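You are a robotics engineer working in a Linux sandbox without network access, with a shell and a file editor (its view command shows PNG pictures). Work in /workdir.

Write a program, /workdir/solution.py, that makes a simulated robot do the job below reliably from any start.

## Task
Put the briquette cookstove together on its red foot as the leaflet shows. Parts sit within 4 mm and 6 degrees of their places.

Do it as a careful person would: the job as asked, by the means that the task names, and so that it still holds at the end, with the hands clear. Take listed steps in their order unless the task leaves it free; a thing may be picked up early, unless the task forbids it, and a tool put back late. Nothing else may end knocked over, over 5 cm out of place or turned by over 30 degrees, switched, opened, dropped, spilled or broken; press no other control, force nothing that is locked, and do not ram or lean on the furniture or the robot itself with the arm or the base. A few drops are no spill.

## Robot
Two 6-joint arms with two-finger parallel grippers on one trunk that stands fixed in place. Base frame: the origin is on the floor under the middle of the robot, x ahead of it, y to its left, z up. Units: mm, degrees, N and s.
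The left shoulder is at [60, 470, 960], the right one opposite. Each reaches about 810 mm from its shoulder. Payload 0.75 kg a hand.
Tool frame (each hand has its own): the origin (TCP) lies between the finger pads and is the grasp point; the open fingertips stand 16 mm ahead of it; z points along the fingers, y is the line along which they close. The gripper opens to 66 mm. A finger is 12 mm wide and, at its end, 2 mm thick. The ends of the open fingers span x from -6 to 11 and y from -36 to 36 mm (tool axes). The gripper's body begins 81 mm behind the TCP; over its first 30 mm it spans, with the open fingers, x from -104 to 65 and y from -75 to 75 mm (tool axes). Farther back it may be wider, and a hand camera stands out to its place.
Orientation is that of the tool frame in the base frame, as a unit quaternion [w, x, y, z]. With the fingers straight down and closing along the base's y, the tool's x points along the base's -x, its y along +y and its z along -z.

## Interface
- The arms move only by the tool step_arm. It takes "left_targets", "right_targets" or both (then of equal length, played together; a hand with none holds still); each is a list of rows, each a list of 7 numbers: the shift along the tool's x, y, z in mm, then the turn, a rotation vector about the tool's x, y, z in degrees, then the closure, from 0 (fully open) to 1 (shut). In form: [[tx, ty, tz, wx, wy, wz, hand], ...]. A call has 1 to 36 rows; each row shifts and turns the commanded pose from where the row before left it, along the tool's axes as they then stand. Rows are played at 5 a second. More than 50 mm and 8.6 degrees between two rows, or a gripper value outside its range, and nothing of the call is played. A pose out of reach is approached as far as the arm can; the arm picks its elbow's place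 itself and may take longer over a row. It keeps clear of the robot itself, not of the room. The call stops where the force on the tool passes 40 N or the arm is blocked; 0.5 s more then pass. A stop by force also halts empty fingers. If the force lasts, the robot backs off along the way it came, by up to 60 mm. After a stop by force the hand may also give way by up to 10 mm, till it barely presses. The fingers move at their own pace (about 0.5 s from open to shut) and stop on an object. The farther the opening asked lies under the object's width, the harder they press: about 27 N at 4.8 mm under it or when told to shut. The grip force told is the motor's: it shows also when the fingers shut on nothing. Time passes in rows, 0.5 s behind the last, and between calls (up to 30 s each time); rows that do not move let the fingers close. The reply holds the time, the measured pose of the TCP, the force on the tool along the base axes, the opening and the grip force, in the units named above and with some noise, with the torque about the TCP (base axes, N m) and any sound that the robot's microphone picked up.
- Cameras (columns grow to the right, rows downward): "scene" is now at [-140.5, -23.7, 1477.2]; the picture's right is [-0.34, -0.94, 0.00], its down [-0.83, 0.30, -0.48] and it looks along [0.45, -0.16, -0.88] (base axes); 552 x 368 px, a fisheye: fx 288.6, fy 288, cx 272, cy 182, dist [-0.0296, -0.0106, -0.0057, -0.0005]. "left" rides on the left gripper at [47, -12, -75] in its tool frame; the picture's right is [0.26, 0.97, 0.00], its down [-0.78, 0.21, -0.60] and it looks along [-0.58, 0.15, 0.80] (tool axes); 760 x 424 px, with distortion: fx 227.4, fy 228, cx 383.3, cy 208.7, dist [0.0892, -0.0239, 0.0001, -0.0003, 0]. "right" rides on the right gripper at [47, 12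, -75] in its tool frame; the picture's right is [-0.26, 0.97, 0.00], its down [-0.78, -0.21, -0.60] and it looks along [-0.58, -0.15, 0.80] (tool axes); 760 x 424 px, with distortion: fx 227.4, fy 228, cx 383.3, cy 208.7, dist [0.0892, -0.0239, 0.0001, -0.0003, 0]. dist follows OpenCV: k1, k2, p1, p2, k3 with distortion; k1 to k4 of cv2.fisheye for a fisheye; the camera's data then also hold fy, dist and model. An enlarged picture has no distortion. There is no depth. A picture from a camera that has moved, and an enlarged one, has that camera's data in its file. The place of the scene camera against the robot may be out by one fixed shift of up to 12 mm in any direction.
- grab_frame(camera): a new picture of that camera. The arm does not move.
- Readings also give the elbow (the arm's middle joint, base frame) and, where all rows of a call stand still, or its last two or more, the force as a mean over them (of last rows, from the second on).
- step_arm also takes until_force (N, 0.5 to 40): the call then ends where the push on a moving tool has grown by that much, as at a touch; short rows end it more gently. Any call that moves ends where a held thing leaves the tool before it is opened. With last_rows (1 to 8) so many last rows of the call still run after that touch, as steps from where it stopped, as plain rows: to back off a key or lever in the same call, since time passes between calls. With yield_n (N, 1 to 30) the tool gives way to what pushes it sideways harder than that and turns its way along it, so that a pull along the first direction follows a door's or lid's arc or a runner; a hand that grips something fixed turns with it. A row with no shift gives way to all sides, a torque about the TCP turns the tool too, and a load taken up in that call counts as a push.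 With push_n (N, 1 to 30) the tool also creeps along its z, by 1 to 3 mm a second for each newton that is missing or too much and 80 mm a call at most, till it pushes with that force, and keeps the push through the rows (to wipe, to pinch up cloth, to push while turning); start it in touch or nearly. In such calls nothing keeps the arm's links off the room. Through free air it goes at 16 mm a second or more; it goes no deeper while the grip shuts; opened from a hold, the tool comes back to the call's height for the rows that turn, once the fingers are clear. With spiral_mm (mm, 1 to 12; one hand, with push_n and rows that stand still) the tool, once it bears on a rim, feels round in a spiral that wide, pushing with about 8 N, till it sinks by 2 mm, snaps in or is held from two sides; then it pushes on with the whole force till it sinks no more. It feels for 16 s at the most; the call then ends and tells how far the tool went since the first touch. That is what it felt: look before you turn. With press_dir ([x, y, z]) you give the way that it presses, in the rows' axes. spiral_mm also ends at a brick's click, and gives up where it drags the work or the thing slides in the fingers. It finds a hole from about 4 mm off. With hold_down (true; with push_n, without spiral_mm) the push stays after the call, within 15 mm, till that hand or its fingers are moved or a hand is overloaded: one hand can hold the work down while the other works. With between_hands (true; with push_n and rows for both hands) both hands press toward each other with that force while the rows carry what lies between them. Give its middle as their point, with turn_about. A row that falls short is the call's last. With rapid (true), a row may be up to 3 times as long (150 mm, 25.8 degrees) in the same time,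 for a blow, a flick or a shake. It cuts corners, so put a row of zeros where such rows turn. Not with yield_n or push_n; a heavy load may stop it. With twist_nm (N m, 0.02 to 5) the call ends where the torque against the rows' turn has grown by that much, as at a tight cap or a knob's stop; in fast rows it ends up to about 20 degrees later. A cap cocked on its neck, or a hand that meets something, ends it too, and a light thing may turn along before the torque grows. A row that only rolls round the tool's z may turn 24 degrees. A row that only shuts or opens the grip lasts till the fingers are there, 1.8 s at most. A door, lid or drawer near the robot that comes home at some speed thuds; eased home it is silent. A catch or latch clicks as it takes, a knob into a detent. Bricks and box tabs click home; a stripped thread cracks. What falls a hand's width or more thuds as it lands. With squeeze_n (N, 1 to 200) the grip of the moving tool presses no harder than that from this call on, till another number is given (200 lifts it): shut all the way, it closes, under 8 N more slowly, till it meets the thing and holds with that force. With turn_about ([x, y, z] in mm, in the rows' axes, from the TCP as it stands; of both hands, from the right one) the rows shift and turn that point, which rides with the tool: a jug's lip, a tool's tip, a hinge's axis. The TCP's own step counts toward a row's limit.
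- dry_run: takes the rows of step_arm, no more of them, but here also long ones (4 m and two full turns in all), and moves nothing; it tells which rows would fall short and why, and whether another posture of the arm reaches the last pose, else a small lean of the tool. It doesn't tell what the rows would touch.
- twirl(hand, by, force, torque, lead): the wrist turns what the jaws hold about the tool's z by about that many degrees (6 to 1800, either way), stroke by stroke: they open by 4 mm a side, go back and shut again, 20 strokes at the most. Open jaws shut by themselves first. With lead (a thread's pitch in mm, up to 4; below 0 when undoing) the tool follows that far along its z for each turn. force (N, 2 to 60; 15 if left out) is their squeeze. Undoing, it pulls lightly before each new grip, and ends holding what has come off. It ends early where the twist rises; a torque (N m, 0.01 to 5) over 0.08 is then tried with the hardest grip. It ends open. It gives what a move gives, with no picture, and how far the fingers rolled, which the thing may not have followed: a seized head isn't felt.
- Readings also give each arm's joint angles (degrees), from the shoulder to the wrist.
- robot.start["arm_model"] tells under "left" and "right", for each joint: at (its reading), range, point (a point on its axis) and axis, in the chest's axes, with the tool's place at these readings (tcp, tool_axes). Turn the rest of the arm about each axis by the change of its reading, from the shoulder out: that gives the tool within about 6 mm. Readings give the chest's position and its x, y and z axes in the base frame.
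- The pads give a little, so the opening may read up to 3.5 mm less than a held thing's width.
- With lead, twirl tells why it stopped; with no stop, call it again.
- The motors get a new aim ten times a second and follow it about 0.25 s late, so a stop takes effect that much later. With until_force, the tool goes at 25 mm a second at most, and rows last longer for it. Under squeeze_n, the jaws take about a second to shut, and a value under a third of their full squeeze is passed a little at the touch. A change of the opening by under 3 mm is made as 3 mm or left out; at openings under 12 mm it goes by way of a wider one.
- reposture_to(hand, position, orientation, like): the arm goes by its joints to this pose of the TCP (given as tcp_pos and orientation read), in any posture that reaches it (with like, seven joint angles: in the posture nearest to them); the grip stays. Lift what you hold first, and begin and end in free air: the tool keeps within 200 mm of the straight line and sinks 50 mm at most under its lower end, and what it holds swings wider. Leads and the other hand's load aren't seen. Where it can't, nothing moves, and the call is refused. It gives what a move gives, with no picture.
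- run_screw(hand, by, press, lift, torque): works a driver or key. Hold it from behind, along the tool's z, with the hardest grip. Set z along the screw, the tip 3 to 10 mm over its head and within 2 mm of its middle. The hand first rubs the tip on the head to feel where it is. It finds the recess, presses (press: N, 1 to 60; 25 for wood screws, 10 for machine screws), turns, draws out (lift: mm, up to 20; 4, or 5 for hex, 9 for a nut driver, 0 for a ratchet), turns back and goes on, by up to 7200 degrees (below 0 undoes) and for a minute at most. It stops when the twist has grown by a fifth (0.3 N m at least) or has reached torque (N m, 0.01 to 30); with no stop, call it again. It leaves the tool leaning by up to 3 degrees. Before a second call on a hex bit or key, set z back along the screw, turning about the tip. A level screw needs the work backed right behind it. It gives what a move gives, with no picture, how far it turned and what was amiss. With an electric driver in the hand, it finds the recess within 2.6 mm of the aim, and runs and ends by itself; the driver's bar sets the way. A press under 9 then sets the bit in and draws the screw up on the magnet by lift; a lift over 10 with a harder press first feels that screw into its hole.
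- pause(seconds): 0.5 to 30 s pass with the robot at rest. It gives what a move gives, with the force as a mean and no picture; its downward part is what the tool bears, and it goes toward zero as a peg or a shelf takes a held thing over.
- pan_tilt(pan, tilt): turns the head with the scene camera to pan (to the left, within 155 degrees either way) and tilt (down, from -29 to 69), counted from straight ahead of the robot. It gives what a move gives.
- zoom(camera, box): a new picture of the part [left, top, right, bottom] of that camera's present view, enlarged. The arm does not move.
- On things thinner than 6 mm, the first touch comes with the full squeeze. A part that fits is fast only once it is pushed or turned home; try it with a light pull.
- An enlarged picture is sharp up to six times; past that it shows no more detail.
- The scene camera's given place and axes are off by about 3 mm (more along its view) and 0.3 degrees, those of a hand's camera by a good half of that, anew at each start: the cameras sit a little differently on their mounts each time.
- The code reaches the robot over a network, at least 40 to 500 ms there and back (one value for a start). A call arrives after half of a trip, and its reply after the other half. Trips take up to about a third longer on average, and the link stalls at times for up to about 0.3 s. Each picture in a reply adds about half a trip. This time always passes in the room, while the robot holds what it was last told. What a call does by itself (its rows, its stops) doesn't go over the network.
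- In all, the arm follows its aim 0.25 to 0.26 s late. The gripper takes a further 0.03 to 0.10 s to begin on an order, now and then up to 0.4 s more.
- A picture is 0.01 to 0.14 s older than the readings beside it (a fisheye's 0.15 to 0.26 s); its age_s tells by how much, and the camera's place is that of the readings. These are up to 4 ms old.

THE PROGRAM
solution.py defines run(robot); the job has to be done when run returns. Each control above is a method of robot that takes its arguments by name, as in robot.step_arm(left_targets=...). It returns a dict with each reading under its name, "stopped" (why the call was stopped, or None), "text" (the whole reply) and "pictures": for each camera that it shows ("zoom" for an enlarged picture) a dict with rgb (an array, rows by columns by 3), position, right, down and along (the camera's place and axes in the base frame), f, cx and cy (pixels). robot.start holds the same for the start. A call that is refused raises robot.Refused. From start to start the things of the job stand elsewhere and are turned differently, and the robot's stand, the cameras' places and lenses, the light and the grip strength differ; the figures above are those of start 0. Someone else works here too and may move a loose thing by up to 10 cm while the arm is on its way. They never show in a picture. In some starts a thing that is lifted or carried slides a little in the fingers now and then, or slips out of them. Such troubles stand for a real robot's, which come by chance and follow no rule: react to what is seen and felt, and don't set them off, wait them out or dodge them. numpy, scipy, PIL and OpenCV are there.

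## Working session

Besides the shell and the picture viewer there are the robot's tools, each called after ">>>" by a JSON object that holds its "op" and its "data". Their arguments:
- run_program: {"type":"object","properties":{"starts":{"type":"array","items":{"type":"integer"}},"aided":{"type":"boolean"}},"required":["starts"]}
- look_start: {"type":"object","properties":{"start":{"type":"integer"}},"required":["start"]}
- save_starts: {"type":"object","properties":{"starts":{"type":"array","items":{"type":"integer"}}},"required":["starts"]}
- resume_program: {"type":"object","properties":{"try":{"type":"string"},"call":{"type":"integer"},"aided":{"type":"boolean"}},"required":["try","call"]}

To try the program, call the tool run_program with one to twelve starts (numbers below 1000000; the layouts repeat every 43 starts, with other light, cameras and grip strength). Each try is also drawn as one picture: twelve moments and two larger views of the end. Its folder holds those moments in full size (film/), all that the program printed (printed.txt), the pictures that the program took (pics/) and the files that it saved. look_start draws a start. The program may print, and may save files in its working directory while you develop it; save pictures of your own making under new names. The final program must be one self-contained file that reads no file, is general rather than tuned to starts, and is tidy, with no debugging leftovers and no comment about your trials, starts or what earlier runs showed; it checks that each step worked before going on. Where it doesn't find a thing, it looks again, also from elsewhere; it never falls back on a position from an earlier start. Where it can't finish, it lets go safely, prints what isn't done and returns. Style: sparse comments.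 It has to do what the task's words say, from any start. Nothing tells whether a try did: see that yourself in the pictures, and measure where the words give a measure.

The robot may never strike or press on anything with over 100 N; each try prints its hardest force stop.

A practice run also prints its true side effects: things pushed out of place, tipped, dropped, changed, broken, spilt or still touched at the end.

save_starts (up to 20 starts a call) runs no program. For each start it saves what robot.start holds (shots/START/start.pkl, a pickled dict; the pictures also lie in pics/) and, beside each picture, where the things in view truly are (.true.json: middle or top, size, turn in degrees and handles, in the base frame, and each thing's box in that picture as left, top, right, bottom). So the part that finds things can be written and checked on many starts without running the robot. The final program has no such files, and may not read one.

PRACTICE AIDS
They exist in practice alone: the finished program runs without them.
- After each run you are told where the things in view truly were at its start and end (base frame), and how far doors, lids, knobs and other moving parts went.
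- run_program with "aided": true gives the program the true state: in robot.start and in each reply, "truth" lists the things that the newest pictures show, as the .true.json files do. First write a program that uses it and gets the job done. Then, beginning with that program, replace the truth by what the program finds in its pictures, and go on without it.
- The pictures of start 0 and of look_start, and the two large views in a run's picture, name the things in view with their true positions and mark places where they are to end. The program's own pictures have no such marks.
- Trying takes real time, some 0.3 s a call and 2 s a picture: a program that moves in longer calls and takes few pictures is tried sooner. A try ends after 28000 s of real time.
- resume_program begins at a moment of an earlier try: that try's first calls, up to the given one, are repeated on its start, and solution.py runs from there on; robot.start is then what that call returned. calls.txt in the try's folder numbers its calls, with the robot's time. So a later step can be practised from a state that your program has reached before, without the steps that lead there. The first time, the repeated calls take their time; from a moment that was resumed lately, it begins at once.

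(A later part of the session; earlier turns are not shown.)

```bash
cd /workdir && ls -la . src dev && cat src/a_geom.py src/b_shapes.py
```

```text
.:
total 48
drwxr-xr-x  8 agent agent 4096 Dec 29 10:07 .
drwxr-xr-x 22 root  root  4096 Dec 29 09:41 ..
drwxr-xr-x  2 agent agent 4096 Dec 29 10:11 dev
-rw-r--r--  1 agent agent  611 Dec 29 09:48 lay.py
drwxr-xr-x  2 agent agent 4096 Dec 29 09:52 pics
drwxr-xr-x 10 agent agent 4096 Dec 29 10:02 runs
drwxr-xr-x 32 agent agent 4096 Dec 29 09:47 shots
-rw-r--r--  1 agent agent 6530 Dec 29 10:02 solution.py
drwxr-xr-x  2 agent agent 4096 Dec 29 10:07 src
drwxr-xr-x  3 agent agent 4096 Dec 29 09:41 start0

dev:
total 108
drwxr-xr-x 2 agent agent  4096 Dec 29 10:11 .
drwxr-xr-x 8 agent agent  4096 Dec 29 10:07 ..
-rw-r--r-- 1 agent agent  4060 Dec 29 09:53 base.py
-rw-r--r-- 1 agent agent  3305 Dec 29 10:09 dims.py
-rw-r--r-- 1 agent agent  4808 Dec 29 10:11 dims2.py
-rw-r--r-- 1 agent agent  1674 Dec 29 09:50 e1.py
-rw-r--r-- 1 agent agent  1307 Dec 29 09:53 e2.py
-rw-r--r-- 1 agent agent  1983 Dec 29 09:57 e3.py
-rw-r--r-- 1 agent agent  1063 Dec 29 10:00 e4.py
-rw-r--r-- 1 agent agent  2470 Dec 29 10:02 e5.py
-rw-r--r-- 1 agent agent  1215 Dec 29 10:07 fing.py
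-rw-r--r-- 1 agent agent  1875 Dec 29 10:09 geo.py
-rw-r--r-- 1 agent agent 52759 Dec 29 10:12 handposes.pkl
-rw-r--r-- 1 agent agent  2237 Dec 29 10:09 vz.py

src:
total 36
drwxr-xr-x 2 agent agent  4096 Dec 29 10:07 .
drwxr-xr-x 8 agent agent  4096 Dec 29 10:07 ..
-rw-r--r-- 1 agent agent  1728 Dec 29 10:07 a_geom.py
-rw-r--r-- 1 agent agent  8370 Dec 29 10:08 b_shapes.py
-rw-r--r-- 1 agent agent 12053 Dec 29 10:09 c_vision.py
"""Assembles the ring briquette cookstove: all parts are located by fitting their edges in the cameras' pictures."""
import cv2
import numpy as np
from scipy.spatial import ConvexHull
from scipy.spatial.transform import Rotation

TABLE = 740.0
UP = np.array([0.0, 0.0, 1.0])


# ---------------------------------------------------------------- geometry

def rotvec(v):
    return cv2.Rodrigues(np.asarray(v, float).reshape(3, 1))[0]


def turn_of(R):
    return Rotation.from_matrix(R).as_rotvec()


def rot_z(deg):
    c, s = np.cos(np.radians(deg)), np.sin(np.radians(deg))
    return np.array([[c, -s, 0], [s, c, 0], [0, 0, 1.0]])


def rot_y(deg):
    c, s = np.cos(np.radians(deg)), np.sin(np.radians(deg))
    return np.array([[c, 0, s], [0, 1.0, 0], [-s, 0, c]])


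def pose(R=None, p=(0, 0, 0)):
    T = np.eye(4)
    T[:3, 3] = p
    if R is not None:
        T[:3, :3] = R
    return T


def flat(x, y, z, yaw=0.0):
    return pose(rot_z(yaw), (x, y, z))


def inv(T):
    return pose(T[:3, :3].T, -T[:3, :3].T @ T[:3, 3])


def apply(T, P):
    return np.asarray(P, float) @ T[:3, :3].T + T[:3, 3]


def shifted(T, d):
    return pose(T[:3, :3], T[:3, 3] + d)


def yaw_of(T):
    return np.degrees(np.arctan2(T[1, 0] - T[0, 1], T[0, 0] + T[1, 1]))


def lean_of(T):
    return np.degrees(np.arccos(np.clip(T[2, 2], -1, 1)))


def bearing(d):
    return np.degrees(np.arctan2(d[1], d[0]))


def polar(r, deg, z=0.0):
    return np.array([r * np.cos(np.radians(deg)), r * np.sin(np.radians(deg)), z])


def wrap(deg, period=360.0):
    return (deg + period / 2) % period - period / 2


def unit(v):
    return v / (np.linalg.norm(v, axis=-1, keepdims=True) + 1e-12)


def norm(v):
    return np.linalg.norm(v, axis=-1)


# ---------------------------------------------------------------- shapes of the parts

BARE, BLACK, RED, WOOD, CLAY, BRASS, STEEL, ROBOT = range(8)
# Brightness, red over green and green over blue of each material, as logarithms against the table's.
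TINT = np.array([[0, 0, 0], [-1.2, -0.07, -0.2], [-0.85, 0.55, -0.15], [-0.4, 0.2, 0.25], [-0.3, 0.2, 0.08],
                 [-0.5, 0.2, 0.6], [-0.15, -0.03, -0.1], [-1.4, -0.07, -0.2]])


class Shape:
    """Solids (tubes along z, convex blocks) with the edges that a camera can see on them."""

    def __init__(self, material):
        self.material = material
        self.tubes, self.blocks, self.rings, self.lines, self.walls = [], [], [], [], []
        self.corners = np.zeros((0, 3))

    def tube(self, outer, inner, z0, z1, at=(0, 0), material=None, rings=None, wall=True):
        self.tubes.append((at[0], at[1], outer, inner, z0, z1, self.material if material is None else material))
        if rings is None:
            rings = [(outer, z0), (outer, z1)] + ([(inner, z1)] if inner else [])
        self.rings += [(at[0], at[1], r, z) for r, z in rings]
        if wall:
            self.walls.append((at[0], at[1], outer, z0, z1))
        return self.enclose([polar(outer * 1.05, a, z) + [at[0], at[1], 0] for a in range(0, 360, 30) for z in (z0, z1)])

    def block(self, points):
        planes = np.unique(ConvexHull(points).equations.round(4), axis=0)
        self.blocks.append((planes, self.material))
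        return self.enclose(points)

    def box(self, size, z0, z1, T=np.eye(4)):
        x, y = size[0] / 2, size[1] / 2
        low, high = (apply(T, [(x, y, z), (-x, y, z), (-x, -y, z), (x, -y, z)]) for z in (z0, z1))
        self.lines += list(zip(low, high))
        return self.loop(low).loop(high).block(np.vstack([low, high]))

    def slot(self, size, z, T):
        x, y = size[0] / 2, size[1] / 2
        return self.loop(apply(T, [(x, y, z), (-x, y, z), (-x, -y, z), (x, -y, z)]))

    def loop(self, points):
        points = np.array(points, float)
        self.lines += list(zip(points, np.roll(points, 1, 0)))
        return self

    def enclose(self, points):
        self.corners = np.vstack([self.corners, points])
        self.centre = (self.corners.min(0) + self.corners.max(0)) / 2
        self.radius = norm(self.corners - self.centre).max()
        self.height = self.corners[:, 2].max()
        return self

    def edges(self, eye, gap):
        """Points along the edges and outlines as seen from eye, their tangents, and which edge each lies on."""
        P, D = [], []
        for x, y, r, z in self.rings:
            n = max(10, int(2 * np.pi * r / gap))
            a = (np.arange(n) + 0.5) * 2 * np.pi / n
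            P.append(np.c_[x + r * np.cos(a), y + r * np.sin(a), np.full(n, z)])
            D.append(np.c_[-np.sin(a), np.cos(a), np.zeros(n)])
        lines = list(self.lines)
        for x, y, r, z0, z1 in self.walls:
            d = eye[:2] - (x, y)
            if norm(d) > r * 1.02:
                for side in (1, -1):
                    p = polar(r, bearing(d) + side * np.degrees(np.arccos(r / norm(d)))) + [x, y, 0]
                    lines.append((p + z0 * UP, p + z1 * UP))
        for a, b in lines:
            n = max(1, int(norm(b - a) / gap))
            P.append(a + (b - a) * ((np.arange(n) + 0.5) / n)[:, None])
            D.append(np.tile(unit(b - a), (n, 1)))
        return np.vstack(P), np.vstack(D), np.repeat(np.arange(len(P)), [len(p) for p in P])

    def cast(self, eye, rays, grow=0.0):
        """Where along each ray it first meets the shape (grown by so much), and the material there."""
        best, what = np.full(len(rays), np.inf), np.zeros(len(rays), int)

        def meet(t0, t1, material):
            t = np.where((t0 < t1) & (t0 > 0), t0, np.inf)
            what[t < best] = material
            np.minimum(best, t, out=best)

        dz = np.where(np.abs(rays[:, 2]) < 1e-9, 1e-9, rays[:, 2])
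        aa = rays[:, 0] ** 2 + rays[:, 1] ** 2 + 1e-12
        for x, y, outer, inner, z0, z1, material in self.tubes:
            o = eye[:2] - (x, y)
            mid = -(rays[:, :2] @ o) / aa
            miss = o @ o - mid ** 2 * aa
            half = np.sqrt(np.maximum((outer + grow) ** 2 - miss, 0) / aa)
            za, zb = (z0 - grow - eye[2]) / dz, (z1 + grow - eye[2]) / dz
            t0, t1 = np.maximum(np.minimum(za, zb), mid - half), np.minimum(np.maximum(za, zb), mid + half)
            if inner > max(grow, 0):
                hole = np.sqrt(np.maximum((inner - grow) ** 2 - miss, 0) / aa)
                meet(t0, np.minimum(t1, mid - hole), material)
                t0 = np.maximum(t0, mid + hole)
            meet(t0, t1, material)
        for planes, material in self.blocks:
            slope = rays @ planes[:, :3].T
            slope[np.abs(slope) < 1e-9] = 1e-9
            t = (grow - planes[:, 3] - planes[:, :3] @ eye) / slope
            meet(np.where(slope < 0, t, -np.inf).max(1), np.where(slope > 0, t, np.inf).min(1), material)
        return best, what

    def distance(self, P):
        best = np.full(len(P), np.inf)
        for x, y, outer, inner, z0, z1, _ in self.tubes:
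            r = np.hypot(P[:, 0] - x, P[:, 1] - y)
            a = np.maximum(r - outer, inner - r) if inner else r - outer
            b = np.maximum(z0 - P[:, 2], P[:, 2] - z1)
            best = np.minimum(best, np.where((a > 0) & (b > 0), np.hypot(a, b), np.maximum(a, b)))
        for planes, _ in self.blocks:
            best = np.minimum(best, (P @ planes[:, :3].T + planes[:, 3]).max(1))
        return best


THIRDS = (0, 120, 240)
SOCKET_RADIUS, SLOT_RADIUS, RACK_PITCH = 62.0, 40.0, 48.0


def make_shapes():
    foot = Shape(RED).tube(80, 0, 0, 12).tube(34.5, 30.5, 12, 16, material=BLACK, rings=[(34.5, 12), (34.5, 16), (30.5, 16), (30.5, 12)], wall=False)
    grate = Shape(BLACK).tube(52, 30, 0, 6, wall=False, rings=[(52, 0), (52, 6)]).tube(46, 38.5, 6, 18, rings=[(46, 6), (46, 16), (44, 18), (38.5, 18), (38.5, 6)])
    grate.tube(30, 0, 0, 4, rings=[], wall=False)
    ring = Shape(BLACK).tube(46, 40, 0, 8, rings=[(46, 0)], wall=False).tube(56, 17, 8, 13, rings=[(56, 8), (56, 13)]).tube(21, 17, 13, 31)
    for a in THIRDS:
        at = polar(SOCKET_RADIUS, a)
        foot.tube(11, 6.6, 12, 32, at, BLACK)
        grate.tube(10, 5, 0, 6, at)
        T = pose(rot_z(a), polar(SLOT_RADIUS, a))
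        ring.box((28, 12), 13, 27, T).slot((23, 7), 27, T)
    rest = Shape(STEEL)
    outline = np.array([(11, 0), (11, 18), (21, 32), (21, 39.5), (-21, 39.5), (-21, 32), (-11, 18), (-11, 0)], float)
    faces = [np.c_[outline[:, 0], np.full(8, y), outline[:, 1]] for y in (-3, 3)]
    rest.loop(faces[0]).loop(faces[1]).lines.extend(zip(*faces))
    rest.block(np.vstack([f[1:7] for f in faces])).block(np.vstack([f[[0, 1, 6, 7]] for f in faces]))
    block = Shape(WOOD).box((55, 150), 0, 26)
    holder = Shape(WOOD).box((55, 150), 0, 10)
    for k in (-1, 0, 1):
        block.rings.append((0, k * RACK_PITCH, 7, 26))
        holder.box((32, 16), 10, 22, flat(0, k * RACK_PITCH, 0))
    return dict(
        foot=foot, grate=grate, ring=ring, rest=rest, block=block, holder=holder,
        cup=Shape(STEEL).tube(29, 26.5, 0, 22).tube(27, 0, 0, 3, rings=[], wall=False),
        pillar=Shape(BRASS).tube(6, 0, 0, 52).tube(4, 0, 52, 63, rings=[]),
        liner=Shape(CLAY).tube(37, 30, 0, 72),
        jacket=Shape(STEEL).tube(50, 47, 0, 100))


def section(z, x0, x1, y0, y1):
    return [(x, y, z) for x in (x0, x1) for y in (y0, y1)]


def make_finger(side):
    cuts = [section(16, -3, 6.5, 0, 2.5), section(-30, -21, 22, 3, 27), section(-50, -30, 33, 4, 33),
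            section(-59, -30, 33, 5, 33), section(-60, -23, 24, 5, 31), section(-81, -23, 24, 5, 31)]
    finger = Shape(ROBOT)
    for group in (cuts[:2], cuts[1:4], cuts[4:]):
        finger.block(np.vstack(group) * [1, side, 1])
    return finger


def make_palm(side):
    palm = Shape(ROBOT)
    for z0, z1, *rest in ((-81, -113, -24, 24, -78, 78), (-113, -220, -30, 30, -30, 30), (-88, -140, -106, -58, -23, 23),
                          (-115, -145, -60, -30, -15, 15), (-72, -100, 42, 67, *sorted((-side * 2, -side * 26)))):
        palm.block(np.array(section(z0, *rest) + section(z1, *rest)))
    return palm


def make_link(length, radius):
    return Shape(ROBOT).tube(radius, 0, -20, length + 20)
```

```bash
cd /workdir && cat src/c_vision.py dev/base.py dev/vz.py
```

```text
# ---------------------------------------------------------------- pictures and pose fitting

class Node:
    """A frame that rides on its parent, with or without a shape."""

    def __init__(self, name, T=np.eye(4), parent=None, shape=None, margin=0.0):
        self.name, self.T, self.parent, self.shape, self.margin = name, T.copy(), parent, shape, margin

    def world(self):
        return self.parent.world() @ self.T if self.parent else self.T

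    def rides_on(self, other):
        return self is other or (self.parent is not None and self.parent.rides_on(other))

    def attach(self, parent, world=None):
        world = self.world() if world is None else world
        self.parent, self.T = parent, inv(parent.world()) @ world if parent else world.copy()


def camera_pose(pic):
    u, _, v = np.linalg.svd(np.c_[pic['right'], pic['down'], pic['along']])
    return pose(u @ v, pic['position'])


class View:
    """A picture and the frame of the camera that took it."""

    def __init__(self, pic, camera):
        self.pic, self.camera, self.f = pic, camera, pic['f']
        self.size = np.array(pic['rgb'].shape[1::-1])
        c = np.log(cv2.GaussianBlur(pic['rgb'].astype(np.float32), (0, 0), 0.7) + 14)
        self.tint = np.dstack([c.mean(2), c[..., 0] - c[..., 1], c[..., 1] - c[..., 2]]) * np.float32(CHANNELS)

    def pixels(self, X):
        pic = self.pic
        z = np.maximum(X[..., 2], 1e-3)
        a, b = X[..., 0] / z, X[..., 1] / z
        if pic.get('model') == 'fisheye':
            r = np.hypot(a, b) + 1e-9
            t = np.arctan(r)
            g = t * np.polyval([*pic['dist'][::-1], 1], t * t) / r
            a, b = a * g, b * g
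        elif 'dist' in pic:
            k1, k2, p1, p2, k3 = pic['dist']
            r2 = np.minimum(a * a + b * b, 3.6)
            g = 1 + k1 * r2 + k2 * r2 ** 2 + k3 * r2 ** 3
            a, b = a * g + 2 * p1 * a * b + p2 * (r2 + 2 * a * a), b * g + p1 * (r2 + 2 * b * b) + 2 * p2 * a * b
        return np.stack([pic['cx'] + self.f * a, pic['cy'] + pic.get('fy', self.f) * b], -1)

    def project(self, P):
        return self.pixels(apply(inv(self.camera.world()), P))

    def inside(self, uv, border=3):
        return ((uv > border) & (uv < self.size - 1 - border)).all(-1)

    def sample(self, uv, image=None):
        uv = uv.astype(np.float32)
        return cv2.remap(self.tint if image is None else image, uv[..., 0], uv[..., 1], cv2.INTER_LINEAR,
                         borderMode=cv2.BORDER_REPLICATE)


CHANNELS = np.array([1.0, 1.6, 1.3])


def first_hit(bodies, eye, rays, grow):
    best, what, who = np.full(len(rays), np.inf), np.zeros(len(rays), int), np.full(len(rays), None)
    for body in bodies:
        T = inv(body.world())
        o, d = apply(T, eye), rays @ T[:3, :3].T
        to = body.shape.centre - o
        near = np.flatnonzero(to @ to - np.maximum(d @ to, 0) ** 2 < (body.shape.radius + body.margin + 1) ** 2)
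        if len(near):
            t, material = body.shape.cast(o, d[near], body.margin or grow)
            nearer = t < best[near]
            best[near[nearer]], what[near[nearer]], who[near[nearer]] = t[nearer], material[nearer], body
    return best, what, who


class Trace:
    """The edge points of one body that a view should show, with the change of colour expected across each."""

    def __init__(self, view, body, others, count=260):
        self.view, self.body = view, body
        W, C, shape = body.world(), view.camera.world(), body.shape
        eye = C[:3, 3]
        self.scale = view.f / max(apply(inv(C), apply(W, shape.centre))[2], 0.5 * norm(apply(W, shape.centre) - eye))
        P, D, edge = shape.edges(apply(inv(W), eye), max(3.0 / self.scale, shape.radius * 12 / count))
        X, along = apply(W, P), D @ W[:3, :3].T
        rays, depth = unit(X - eye), norm(X - eye)
        across = np.cross(rays, along)
        keep = view.inside(view.project(X)) & (rays @ C[:3, 2] > 0.4) & (norm(across) > 0.25)
        self.framed = keep.mean()
        P, D, edge, X, rays, depth, across = (a[keep] for a in (P, D, edge, X, rays, depth, unit(across)))
        keep = first_hit(others, eye, rays, -0.35)[0] > depth - 0.5
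        P, D, edge, X, depth, across = (a[keep] for a in (P, D, edge, X, depth, across))
        step = across * max(0.9, 1.2 / self.scale)
        sides = [first_hit(others, eye, unit(X + s * step - eye), 0.0) for s in (1, -1)]
        keep = np.all([(t > depth - np.where(who == body, 24, 7)) & (m != ROBOT) for t, m, who in sides], 0)
        ma, mb = sides[0][1], sides[1][1]
        self.P, self.D, self.edge, self.across = P[keep], D[keep], edge[keep], (across @ W[:3, :3])[keep]
        ma, mb = ma[keep], mb[keep]
        change = (TINT[ma] - TINT[mb]) * CHANNELS
        self.signed = (norm(change) > 0.3) & ((ma != STEEL) & (mb != STEEL) | (norm(change) > 0.9))
        self.change = unit(change)
        self.outline = (ma != mb) | (shape.material == STEEL)
        self.place()

    def place(self):
        T = inv(self.view.camera.world()) @ self.body.world()
        self.X = apply(T, self.P)
        self.uv = self.view.pixels(self.X)
        self.t = unit(self.view.pixels(apply(T, self.P + 0.2 * self.D)) - self.uv)
        n = self.t[:, ::-1] * (1, -1)
        side = self.view.pixels(apply(T, self.P + 0.2 * self.across)) - self.uv
        self.n = n * np.where((n * side).sum(1) < 0, -1, 1)[:, None]

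    def response(self, g):
        signed = np.einsum('n...c,nc->n...', g, self.change)
        shape = (-1,) + (1,) * (signed.ndim - 1)
        return np.where(self.signed.reshape(shape), signed, norm(g))

    def match(self, reach):
        """Finds the picture's edge along each normal, within reach pixels."""
        self.place()
        n = int(np.ceil(reach)) + 2
        s = np.arange(-n, n + 1.0)
        uv = self.uv[:, None] + s[:, None] * self.n[:, None]
        profile = sum(self.view.sample(uv + k * self.t[:, None]) for k in (-1.5, 0, 1.5)) / 3
        r = self.response(profile[:, 2:] - profile[:, :-2])
        a, b, c, s = r[:, :-2], r[:, 1:-1], r[:, 2:], s[2:-2]
        worth = np.where((b >= a) & (b > c), np.sqrt(np.clip(b, 0, 0.6)), 0) * np.exp(-0.7 * (s / reach) ** 2)
        k = worth.argmax(1)
        i = np.arange(len(k))
        a, b, c = a[i, k], b[i, k], c[i, k]
        self.offset = s[k] + np.clip((a - c) / (2 * np.minimum(a - 2 * b + c, -1e-6)), -0.5, 0.5)
        self.strength = np.clip((b - 0.03) / 0.12, 0, 1) * (worth[i, k] > 0)
        self.found = self.uv + self.offset[:, None] * self.n

    def support(self, tolerance=0.9):
        """How many of the outline points have an edge close by, and how many there are."""
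        close = max(1.2, tolerance * self.scale)
        self.match(close)
        good = (np.abs(self.offset) < close) & (self.strength > 0.15)
        return (good & self.outline).sum(), self.outline.sum()


def traces_of(views, bodies, others, count=260):
    traces = []
    for view in views:
        C = view.camera.world()
        for body in bodies:
            X = apply(inv(C) @ body.world(), body.shape.centre)
            slack = view.f * body.shape.radius / max(X[2], 1)
            if X[2] > 10 and view.inside(view.pixels(X), -slack):
                traces.append(Trace(view, body, others, count))
    return [t for t in traces if len(t.P) >= 4]


class Fit:
    """Moves the free nodes, each held back by its prior spread (mm and degrees, own axes), onto the edges seen."""

    def __init__(self, views, bodies, others, free):
        self.views, self.bodies, self.others, self.nodes = views, bodies, others, list(free)
        self.prior = [n.T.copy() for n in free]
        self.spread = np.concatenate([np.array(free[n], float) * [1, 1, 1, *np.radians([1, 1, 1])] for n in free]) + 1e-6
        self.traces = []

    def jacobian(self, t):
        """How each point moves in the picture with each free coordinate, counted in prior spreads."""
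        C = t.view.camera.world()
        slope = np.stack([t.view.pixels(t.X + 0.1 * e) - t.uv for e in np.eye(3)], 2) * 10 @ C[:3, :3].T
        X, J = apply(C, t.X), np.zeros((len(t.X), 2, 6 * len(self.nodes)))
        for i, node in enumerate(self.nodes):
            sign = int(t.body.rides_on(node)) - int(t.view.camera.rides_on(node))
            if sign:
                W = node.world()
                spin = np.cross((X - W[:3, 3])[:, None], slope)
                J[..., 6 * i:6 * i + 6] = sign * np.concatenate([slope @ W[:3, :3], spin @ W[:3, :3]], 2)
        return J * self.spread

    def move(self, x):
        for node, d in zip(self.nodes, (x * self.spread).reshape(-1, 6)):
            node.T = node.T @ pose(rotvec(d[3:]), d[:3])

    def step(self, gate):
        E = [inv(T) @ n.T for T, n in zip(self.prior, self.nodes)]
        H = np.eye(len(self.spread))
        g = -np.concatenate([np.r_[e[:3, 3], turn_of(e[:3, :3])] for e in E]) / self.spread
        for t in self.traces:
            t.place()
            r = ((t.found - t.uv) * t.n).sum(1)
            noise = np.hypot(0.5, 0.3 * t.scale) * np.sqrt(1 + len(r) / 25)
            w = t.strength * np.where(t.outline, 1, 0.5) / (1 + (r / gate(t)) ** 2) ** 2 / noise ** 2
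            J = np.einsum('nik,ni->nk', self.jacobian(t), t.n)
            H, g = H + J.T @ (J * w[:, None]), g + J.T @ (w * r)
        self.cov = np.linalg.inv(H) * np.outer(self.spread, self.spread)
        self.move(np.linalg.solve(H, g))

    def search(self):
        """A wide search over the priors, from blurred to sharp. Returns how well the edges then lie (0 to 1)."""
        self.traces = traces_of(self.views, self.bodies, self.others, 90)
        if not self.traces:
            return 0.0
        rng = np.random.default_rng(0)
        Js = [self.jacobian(t) for t in self.traces]
        count = sum(len(J) for J in Js)
        swing = {v: np.sqrt(np.concatenate([(J ** 2).sum((1, 2)) for t, J in zip(self.traces, Js) if t.view is v]).mean())
                 for v in {t.view for t in self.traces}}
        x = rng.normal(size=(3000, len(self.spread))) * 1.3
        x[0] = 0
        for level in (0.16, 0.11, 0.075, 0.05, 0.03):
            blur = {v: max(1.0, level * swing[v]) for v in swing}
            images = {v: cv2.GaussianBlur(v.tint, (0, 0), 0.7 * blur[v]) for v in swing}
            score, total, H = 0, 0, np.eye(len(self.spread))
            for t, J in zip(self.traces, Js):
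                uv = (t.uv[..., None] + J @ x.T).transpose(0, 2, 1)
                d = t.n[:, None] * 1.2 * blur[t.view]
                r = t.response(t.view.sample(uv + d, images[t.view]) - t.view.sample(uv - d, images[t.view]))
                weight = np.where(t.outline, 1.0, 0.4)
                score = score + weight @ np.tanh(r / np.where(t.signed, 0.3, 0.15)[:, None])
                total += weight.sum()
                H += np.einsum('nik,nil->kl', J, J) * 3 / (count * blur[t.view] ** 2)
            score = score / total
            order = np.argsort(0.003 * (x ** 2).sum(1) - score)[:40]
            best, merit = x[order[0]], score[order[0]]
            x = np.vstack([x[order], np.repeat(x[order], 24, 0) + rng.multivariate_normal(0 * best, np.linalg.inv(H), 960)])
        self.move(best)
        return merit

    def refine(self, reaches=(4, 2.5, 1.5, 1)):
        """Reaches are in mm at the body."""
        for reach in reaches:
            self.traces = traces_of(self.views, self.bodies, self.others)
            for _ in range(2):
                for t in self.traces:
                    t.match(max(1.6 + reach / 2, reach * t.scale))
                for _ in range(2):
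                    self.step(lambda t: max(0.7 + reach / 3, 0.7 * reach * t.scale))
        return self

    def support(self, body=None, view=None):
        """The share of the outline that the pictures confirm, and the number of points behind it."""
        counts = [t.support() for t in self.traces if body in (None, t.body) and view in (None, t.view)]
        good, total = np.sum(counts, 0) if counts else (0, 0)
        return good / max(total, 1), total
import numpy as np, pickle, time
from scipy.spatial.transform import Rotation as Rot
import cv2

def rotv(v): return cv2.Rodrigues(np.asarray(v,float).reshape(3,1))[0]
def logr(R): return Rot.from_matrix(R).as_rotvec()
def Rz(a): a=np.radians(a); c,s=np.cos(a),np.sin(a); return np.array([[c,-s,0],[s,c,0],[0,0,1.]])
def Ry(a): a=np.radians(a); c,s=np.cos(a),np.sin(a); return np.array([[c,0,s],[0,1,0],[-s,0,c]])
def Rx(a): a=np.radians(a); c,s=np.cos(a),np.sin(a); return np.array([[1,0,0],[0,c,-s],[0,s,c]])
def pose(R=None,p=(0,0,0)):
    T=np.eye(4); T[:3,3]=p
    if R is not None: T[:3,:3]=R
    return T
def inv(T): return pose(T[:3,:3].T,-T[:3,:3].T@T[:3,3])
def qmat(q): return Rot.from_quat([q[1],q[2],q[3],q[0]]).as_matrix()
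def tool(p,az,tilt):
    return pose(Rz(az)@Ry(180-tilt),p)
SH={'left':np.array([60,470,960.]),'right':np.array([60,-470,960.])}
def measured(r,h): return pose(qmat(r[h+'_orientation']),r[h+'_tcp_pos'])
def azim(h,p): d=np.asarray(p)[:2]-SH[h][:2]; return np.degrees(np.arctan2(d[1],d[0]))
def rows_between(A,B,grip,step=40,turn=8):
    w=logr(A[:3,:3].T@B[:3,:3]); d=B[:3,3]-A[:3,3]
    n=int(max(1,np.ceil(np.linalg.norm(d)/step),np.ceil(np.degrees(np.linalg.norm(w))/turn)))
    out=[];R=A[:3,:3]
    for i in range(n):
        out.append([*map(float,R.T@d/n),*map(float,np.degrees(w)/n),float(grip)]); R=R@rotv(w/n)
    return out
class Arms:
    def __init__(s,robot):
        s.robot=robot; s.r=robot.start; s.cmd={h:measured(s.r,h) for h in SH}; s.grip={h:0. for h in SH}
    def go(s,h,T,still=0,step=40,**kw):
        rows=rows_between(s.cmd[h],T,s.grip[h],step)+[[0]*6+[s.grip[h]]]*still
        for i in range(0,len(rows),36):
            s.r=s.robot.step_arm(**{h+'_targets':rows[i:i+36]},**kw)
        s.cmd[h]=T.copy()
        M=measured(s.r,h)
        print(h,'t',s.r['clock'],'cmd',T[:3,3].round(1),'err',(M[:3,3]-T[:3,3]).round(1),np.degrees(logr(M[:3,:3]@T[:3,:3].T)).round(1),'F',s.r[h+'_wrist_force'],'q',s.r[h+'_joint angles'],s.r['stopped'])
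        return s.r
def project(pic,P):
    d=np.atleast_2d(P)-pic['position']
    x,y,z=d@pic['right'],d@pic['down'],d@pic['along']
    fy=pic.get('fy',pic['f'])
    if pic.get('model')=='fisheye':
        r=np.hypot(x,y)+1e-9; t=np.arctan2(r,z); k=pic['dist']
        td=t*(1+k[0]*t**2+k[1]*t**4+k[2]*t**6+k[3]*t**8); a,b=x*td/r,y*td/r
    else:
        a,b=x/z,y/z
        if 'dist' in pic:
            k1,k2,p1,p2,k3=pic['dist']; r2=a*a+b*b; g=1+k1*r2+k2*r2**2+k3*r2**3
            a,b=a*g+2*p1*a*b+p2*(r2+2*a*a),b*g+p1*(r2+2*b*b)+2*p2*a*b
    return np.stack([pic['cx']+pic['f']*a,pic['cy']+fy*b],-1)
L1,L2,L3,BEND=305.9,300.,199.8,11.23
def fk(h,q):
    F=Rz(q[0])@Ry(q[1]+q[2]); W=SH[h]+L1*(Rz(q[0])@Ry(q[1]+BEND))[:,2]+L2*F[:,2]
    R=F@Rz(q[3])@Ry(q[4])@Rz(q[5])
    return pose(R,W+L3*R[:,2])
def ik(h,T):
    d=T[:3,3]-L3*T[:3,2]-SH[h]; D=np.linalg.norm(d)
    if D>=L1+L2: return None
    az=np.degrees(np.arctan2(d[1],d[0])); e=np.degrees(np.arctan2(np.hypot(*d[:2]),d[2]))
    a1=e-np.degrees(np.arccos((L1**2+D*D-L2**2)/(2*L1*D))); a2=e+np.degrees(np.arccos((L2**2+D*D-L1**2)/(2*L2*D)))
    M=(Rz(az)@Ry(a2)).T@T[:3,:3]
    return np.array([az,a1-BEND,a2-a1+BEND,*np.degrees([np.arctan2(M[1,2],M[0,2]),np.arccos(np.clip(M[2,2],-1,1)),np.arctan2(M[2,1],-M[2,0])])])
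def joints(r,h):
    q=np.array(r[h+'_joint angles'])[[0,1,3,4,5,6]]
    return q*([-1,1,1,-1,1,-1] if h=='left' else 1)
def goq(A,h,qs,still=0,verbose=True,**kw):
    rows=[];T=A.cmd[h];q0=ik(h,T)
    for q in np.atleast_2d(qs):
        n=int(max(1,np.ceil(np.abs(q-q0).max()/5),np.ceil(np.linalg.norm(fk(h,q)[:3,3]-T[:3,3])/35)))
        for i in range(1,n+1):
            B=fk(h,q0+(q-q0)*i/n); rows+=rows_between(T,B,A.grip[h],48,8.4); T=B
        q0=q
    rows+=[[0]*6+[A.grip[h]]]*still
    for i in range(0,len(rows),36): A.r=A.robot.step_arm(**{h+'_targets':rows[i:i+36]},**kw)
    A.cmd[h]=T; M=measured(A.r,h)
    if verbose: print(h,A.r['clock'],'dq',(joints(A.r,h)-q0).round(1),'err',(M[:3,3]-T[:3,3]).round(1),'F',A.r[h+'_wrist_force'],A.r['stopped'])
    return A.r
import sys,pickle,glob,time
import numpy as np,cv2
from PIL import Image
np.set_printoptions(suppress=True,linewidth=200,precision=2)
for f in sorted(glob.glob('/workdir/src/[a-y]_*.py')): exec(compile(open(f).read(),f,'exec'))
def draw(view,traces,k=1,flip=None,gam=0.7):
    im=(255*(view.pic['rgb']/255.)**gam).astype(np.uint8)
    if k!=1: im=cv2.resize(im,None,fx=k,fy=k,interpolation=cv2.INTER_CUBIC)
    im=np.ascontiguousarray(im)
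    for t in traces:
        if t.view is not view: continue
        t.support()
        for p,o,s,ol in zip(t.uv,t.offset,t.strength,t.outline):
            good=abs(o)<max(1.2,.9*t.scale) and s>.15
            c=((0,255,0) if ol else (0,200,255)) if good else ((255,0,0) if ol else (255,0,255))
            cv2.circle(im,tuple(np.round(((p+.5)*k-.5)*16).astype(int)),14,c,-1,cv2.LINE_AA,4)
    if flip or flip is None and view.size[0]==760: im=im[::-1,::-1]
    return im
def sheet(ims,n,name='/workdir/pics/a.png'):
    H=max(i.shape[0] for i in ims); W=max(i.shape[1] for i in ims)
    ims=[np.pad(i,((0,H-i.shape[0]),(0,W-i.shape[1]),(0,0))) for i in ims]
    while len(ims)%n: ims.append(ims[0]*0)
    Image.fromarray(np.vstack([np.hstack(ims[i:i+n]) for i in range(0,len(ims),n)])).save(name)
NAMES={'stove foot':'foot','ash cup':'cup','grate':'grate','clay liner':'liner','stove jacket':'jacket','top ring':'ring','pillar block':'block','slotted holder':'holder','pillar':'pillar','pot rest':'rest'}
def truth_nodes(truth,shapes):
    out={}
    for t in truth:
        n=NAMES.get(t['name'])
        if n in (None,'pillar','rest'): continue
        out[n]=Node(n,flat(*t['centre'][:2],TABLE,t['yaw']+90),None,shapes[n])
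        if n=='grate': out[n].T=out[n].T@flat(-10,0,0)
    for k in (-1,0,1):
        out['pillar%d'%k]=Node('pillar',flat(0,48*k,6),out['block'],shapes['pillar'])
        out['rest%d'%k]=Node('rest',flat(0,48*k,10),out['holder'],shapes['rest'])
    return out
def qmat(q): return Rotation.from_quat([q[1],q[2],q[3],q[0]]).as_matrix()
import json
def start_truth(s):
    T={}
    for c in ['scene','left','right']:
        for t in json.load(open(f'/workdir/shots/{s}/pics/000_{c}.true.json'))['things']: T[(t['name'],tuple(t['centre']))]=t
    return list(T.values())
```

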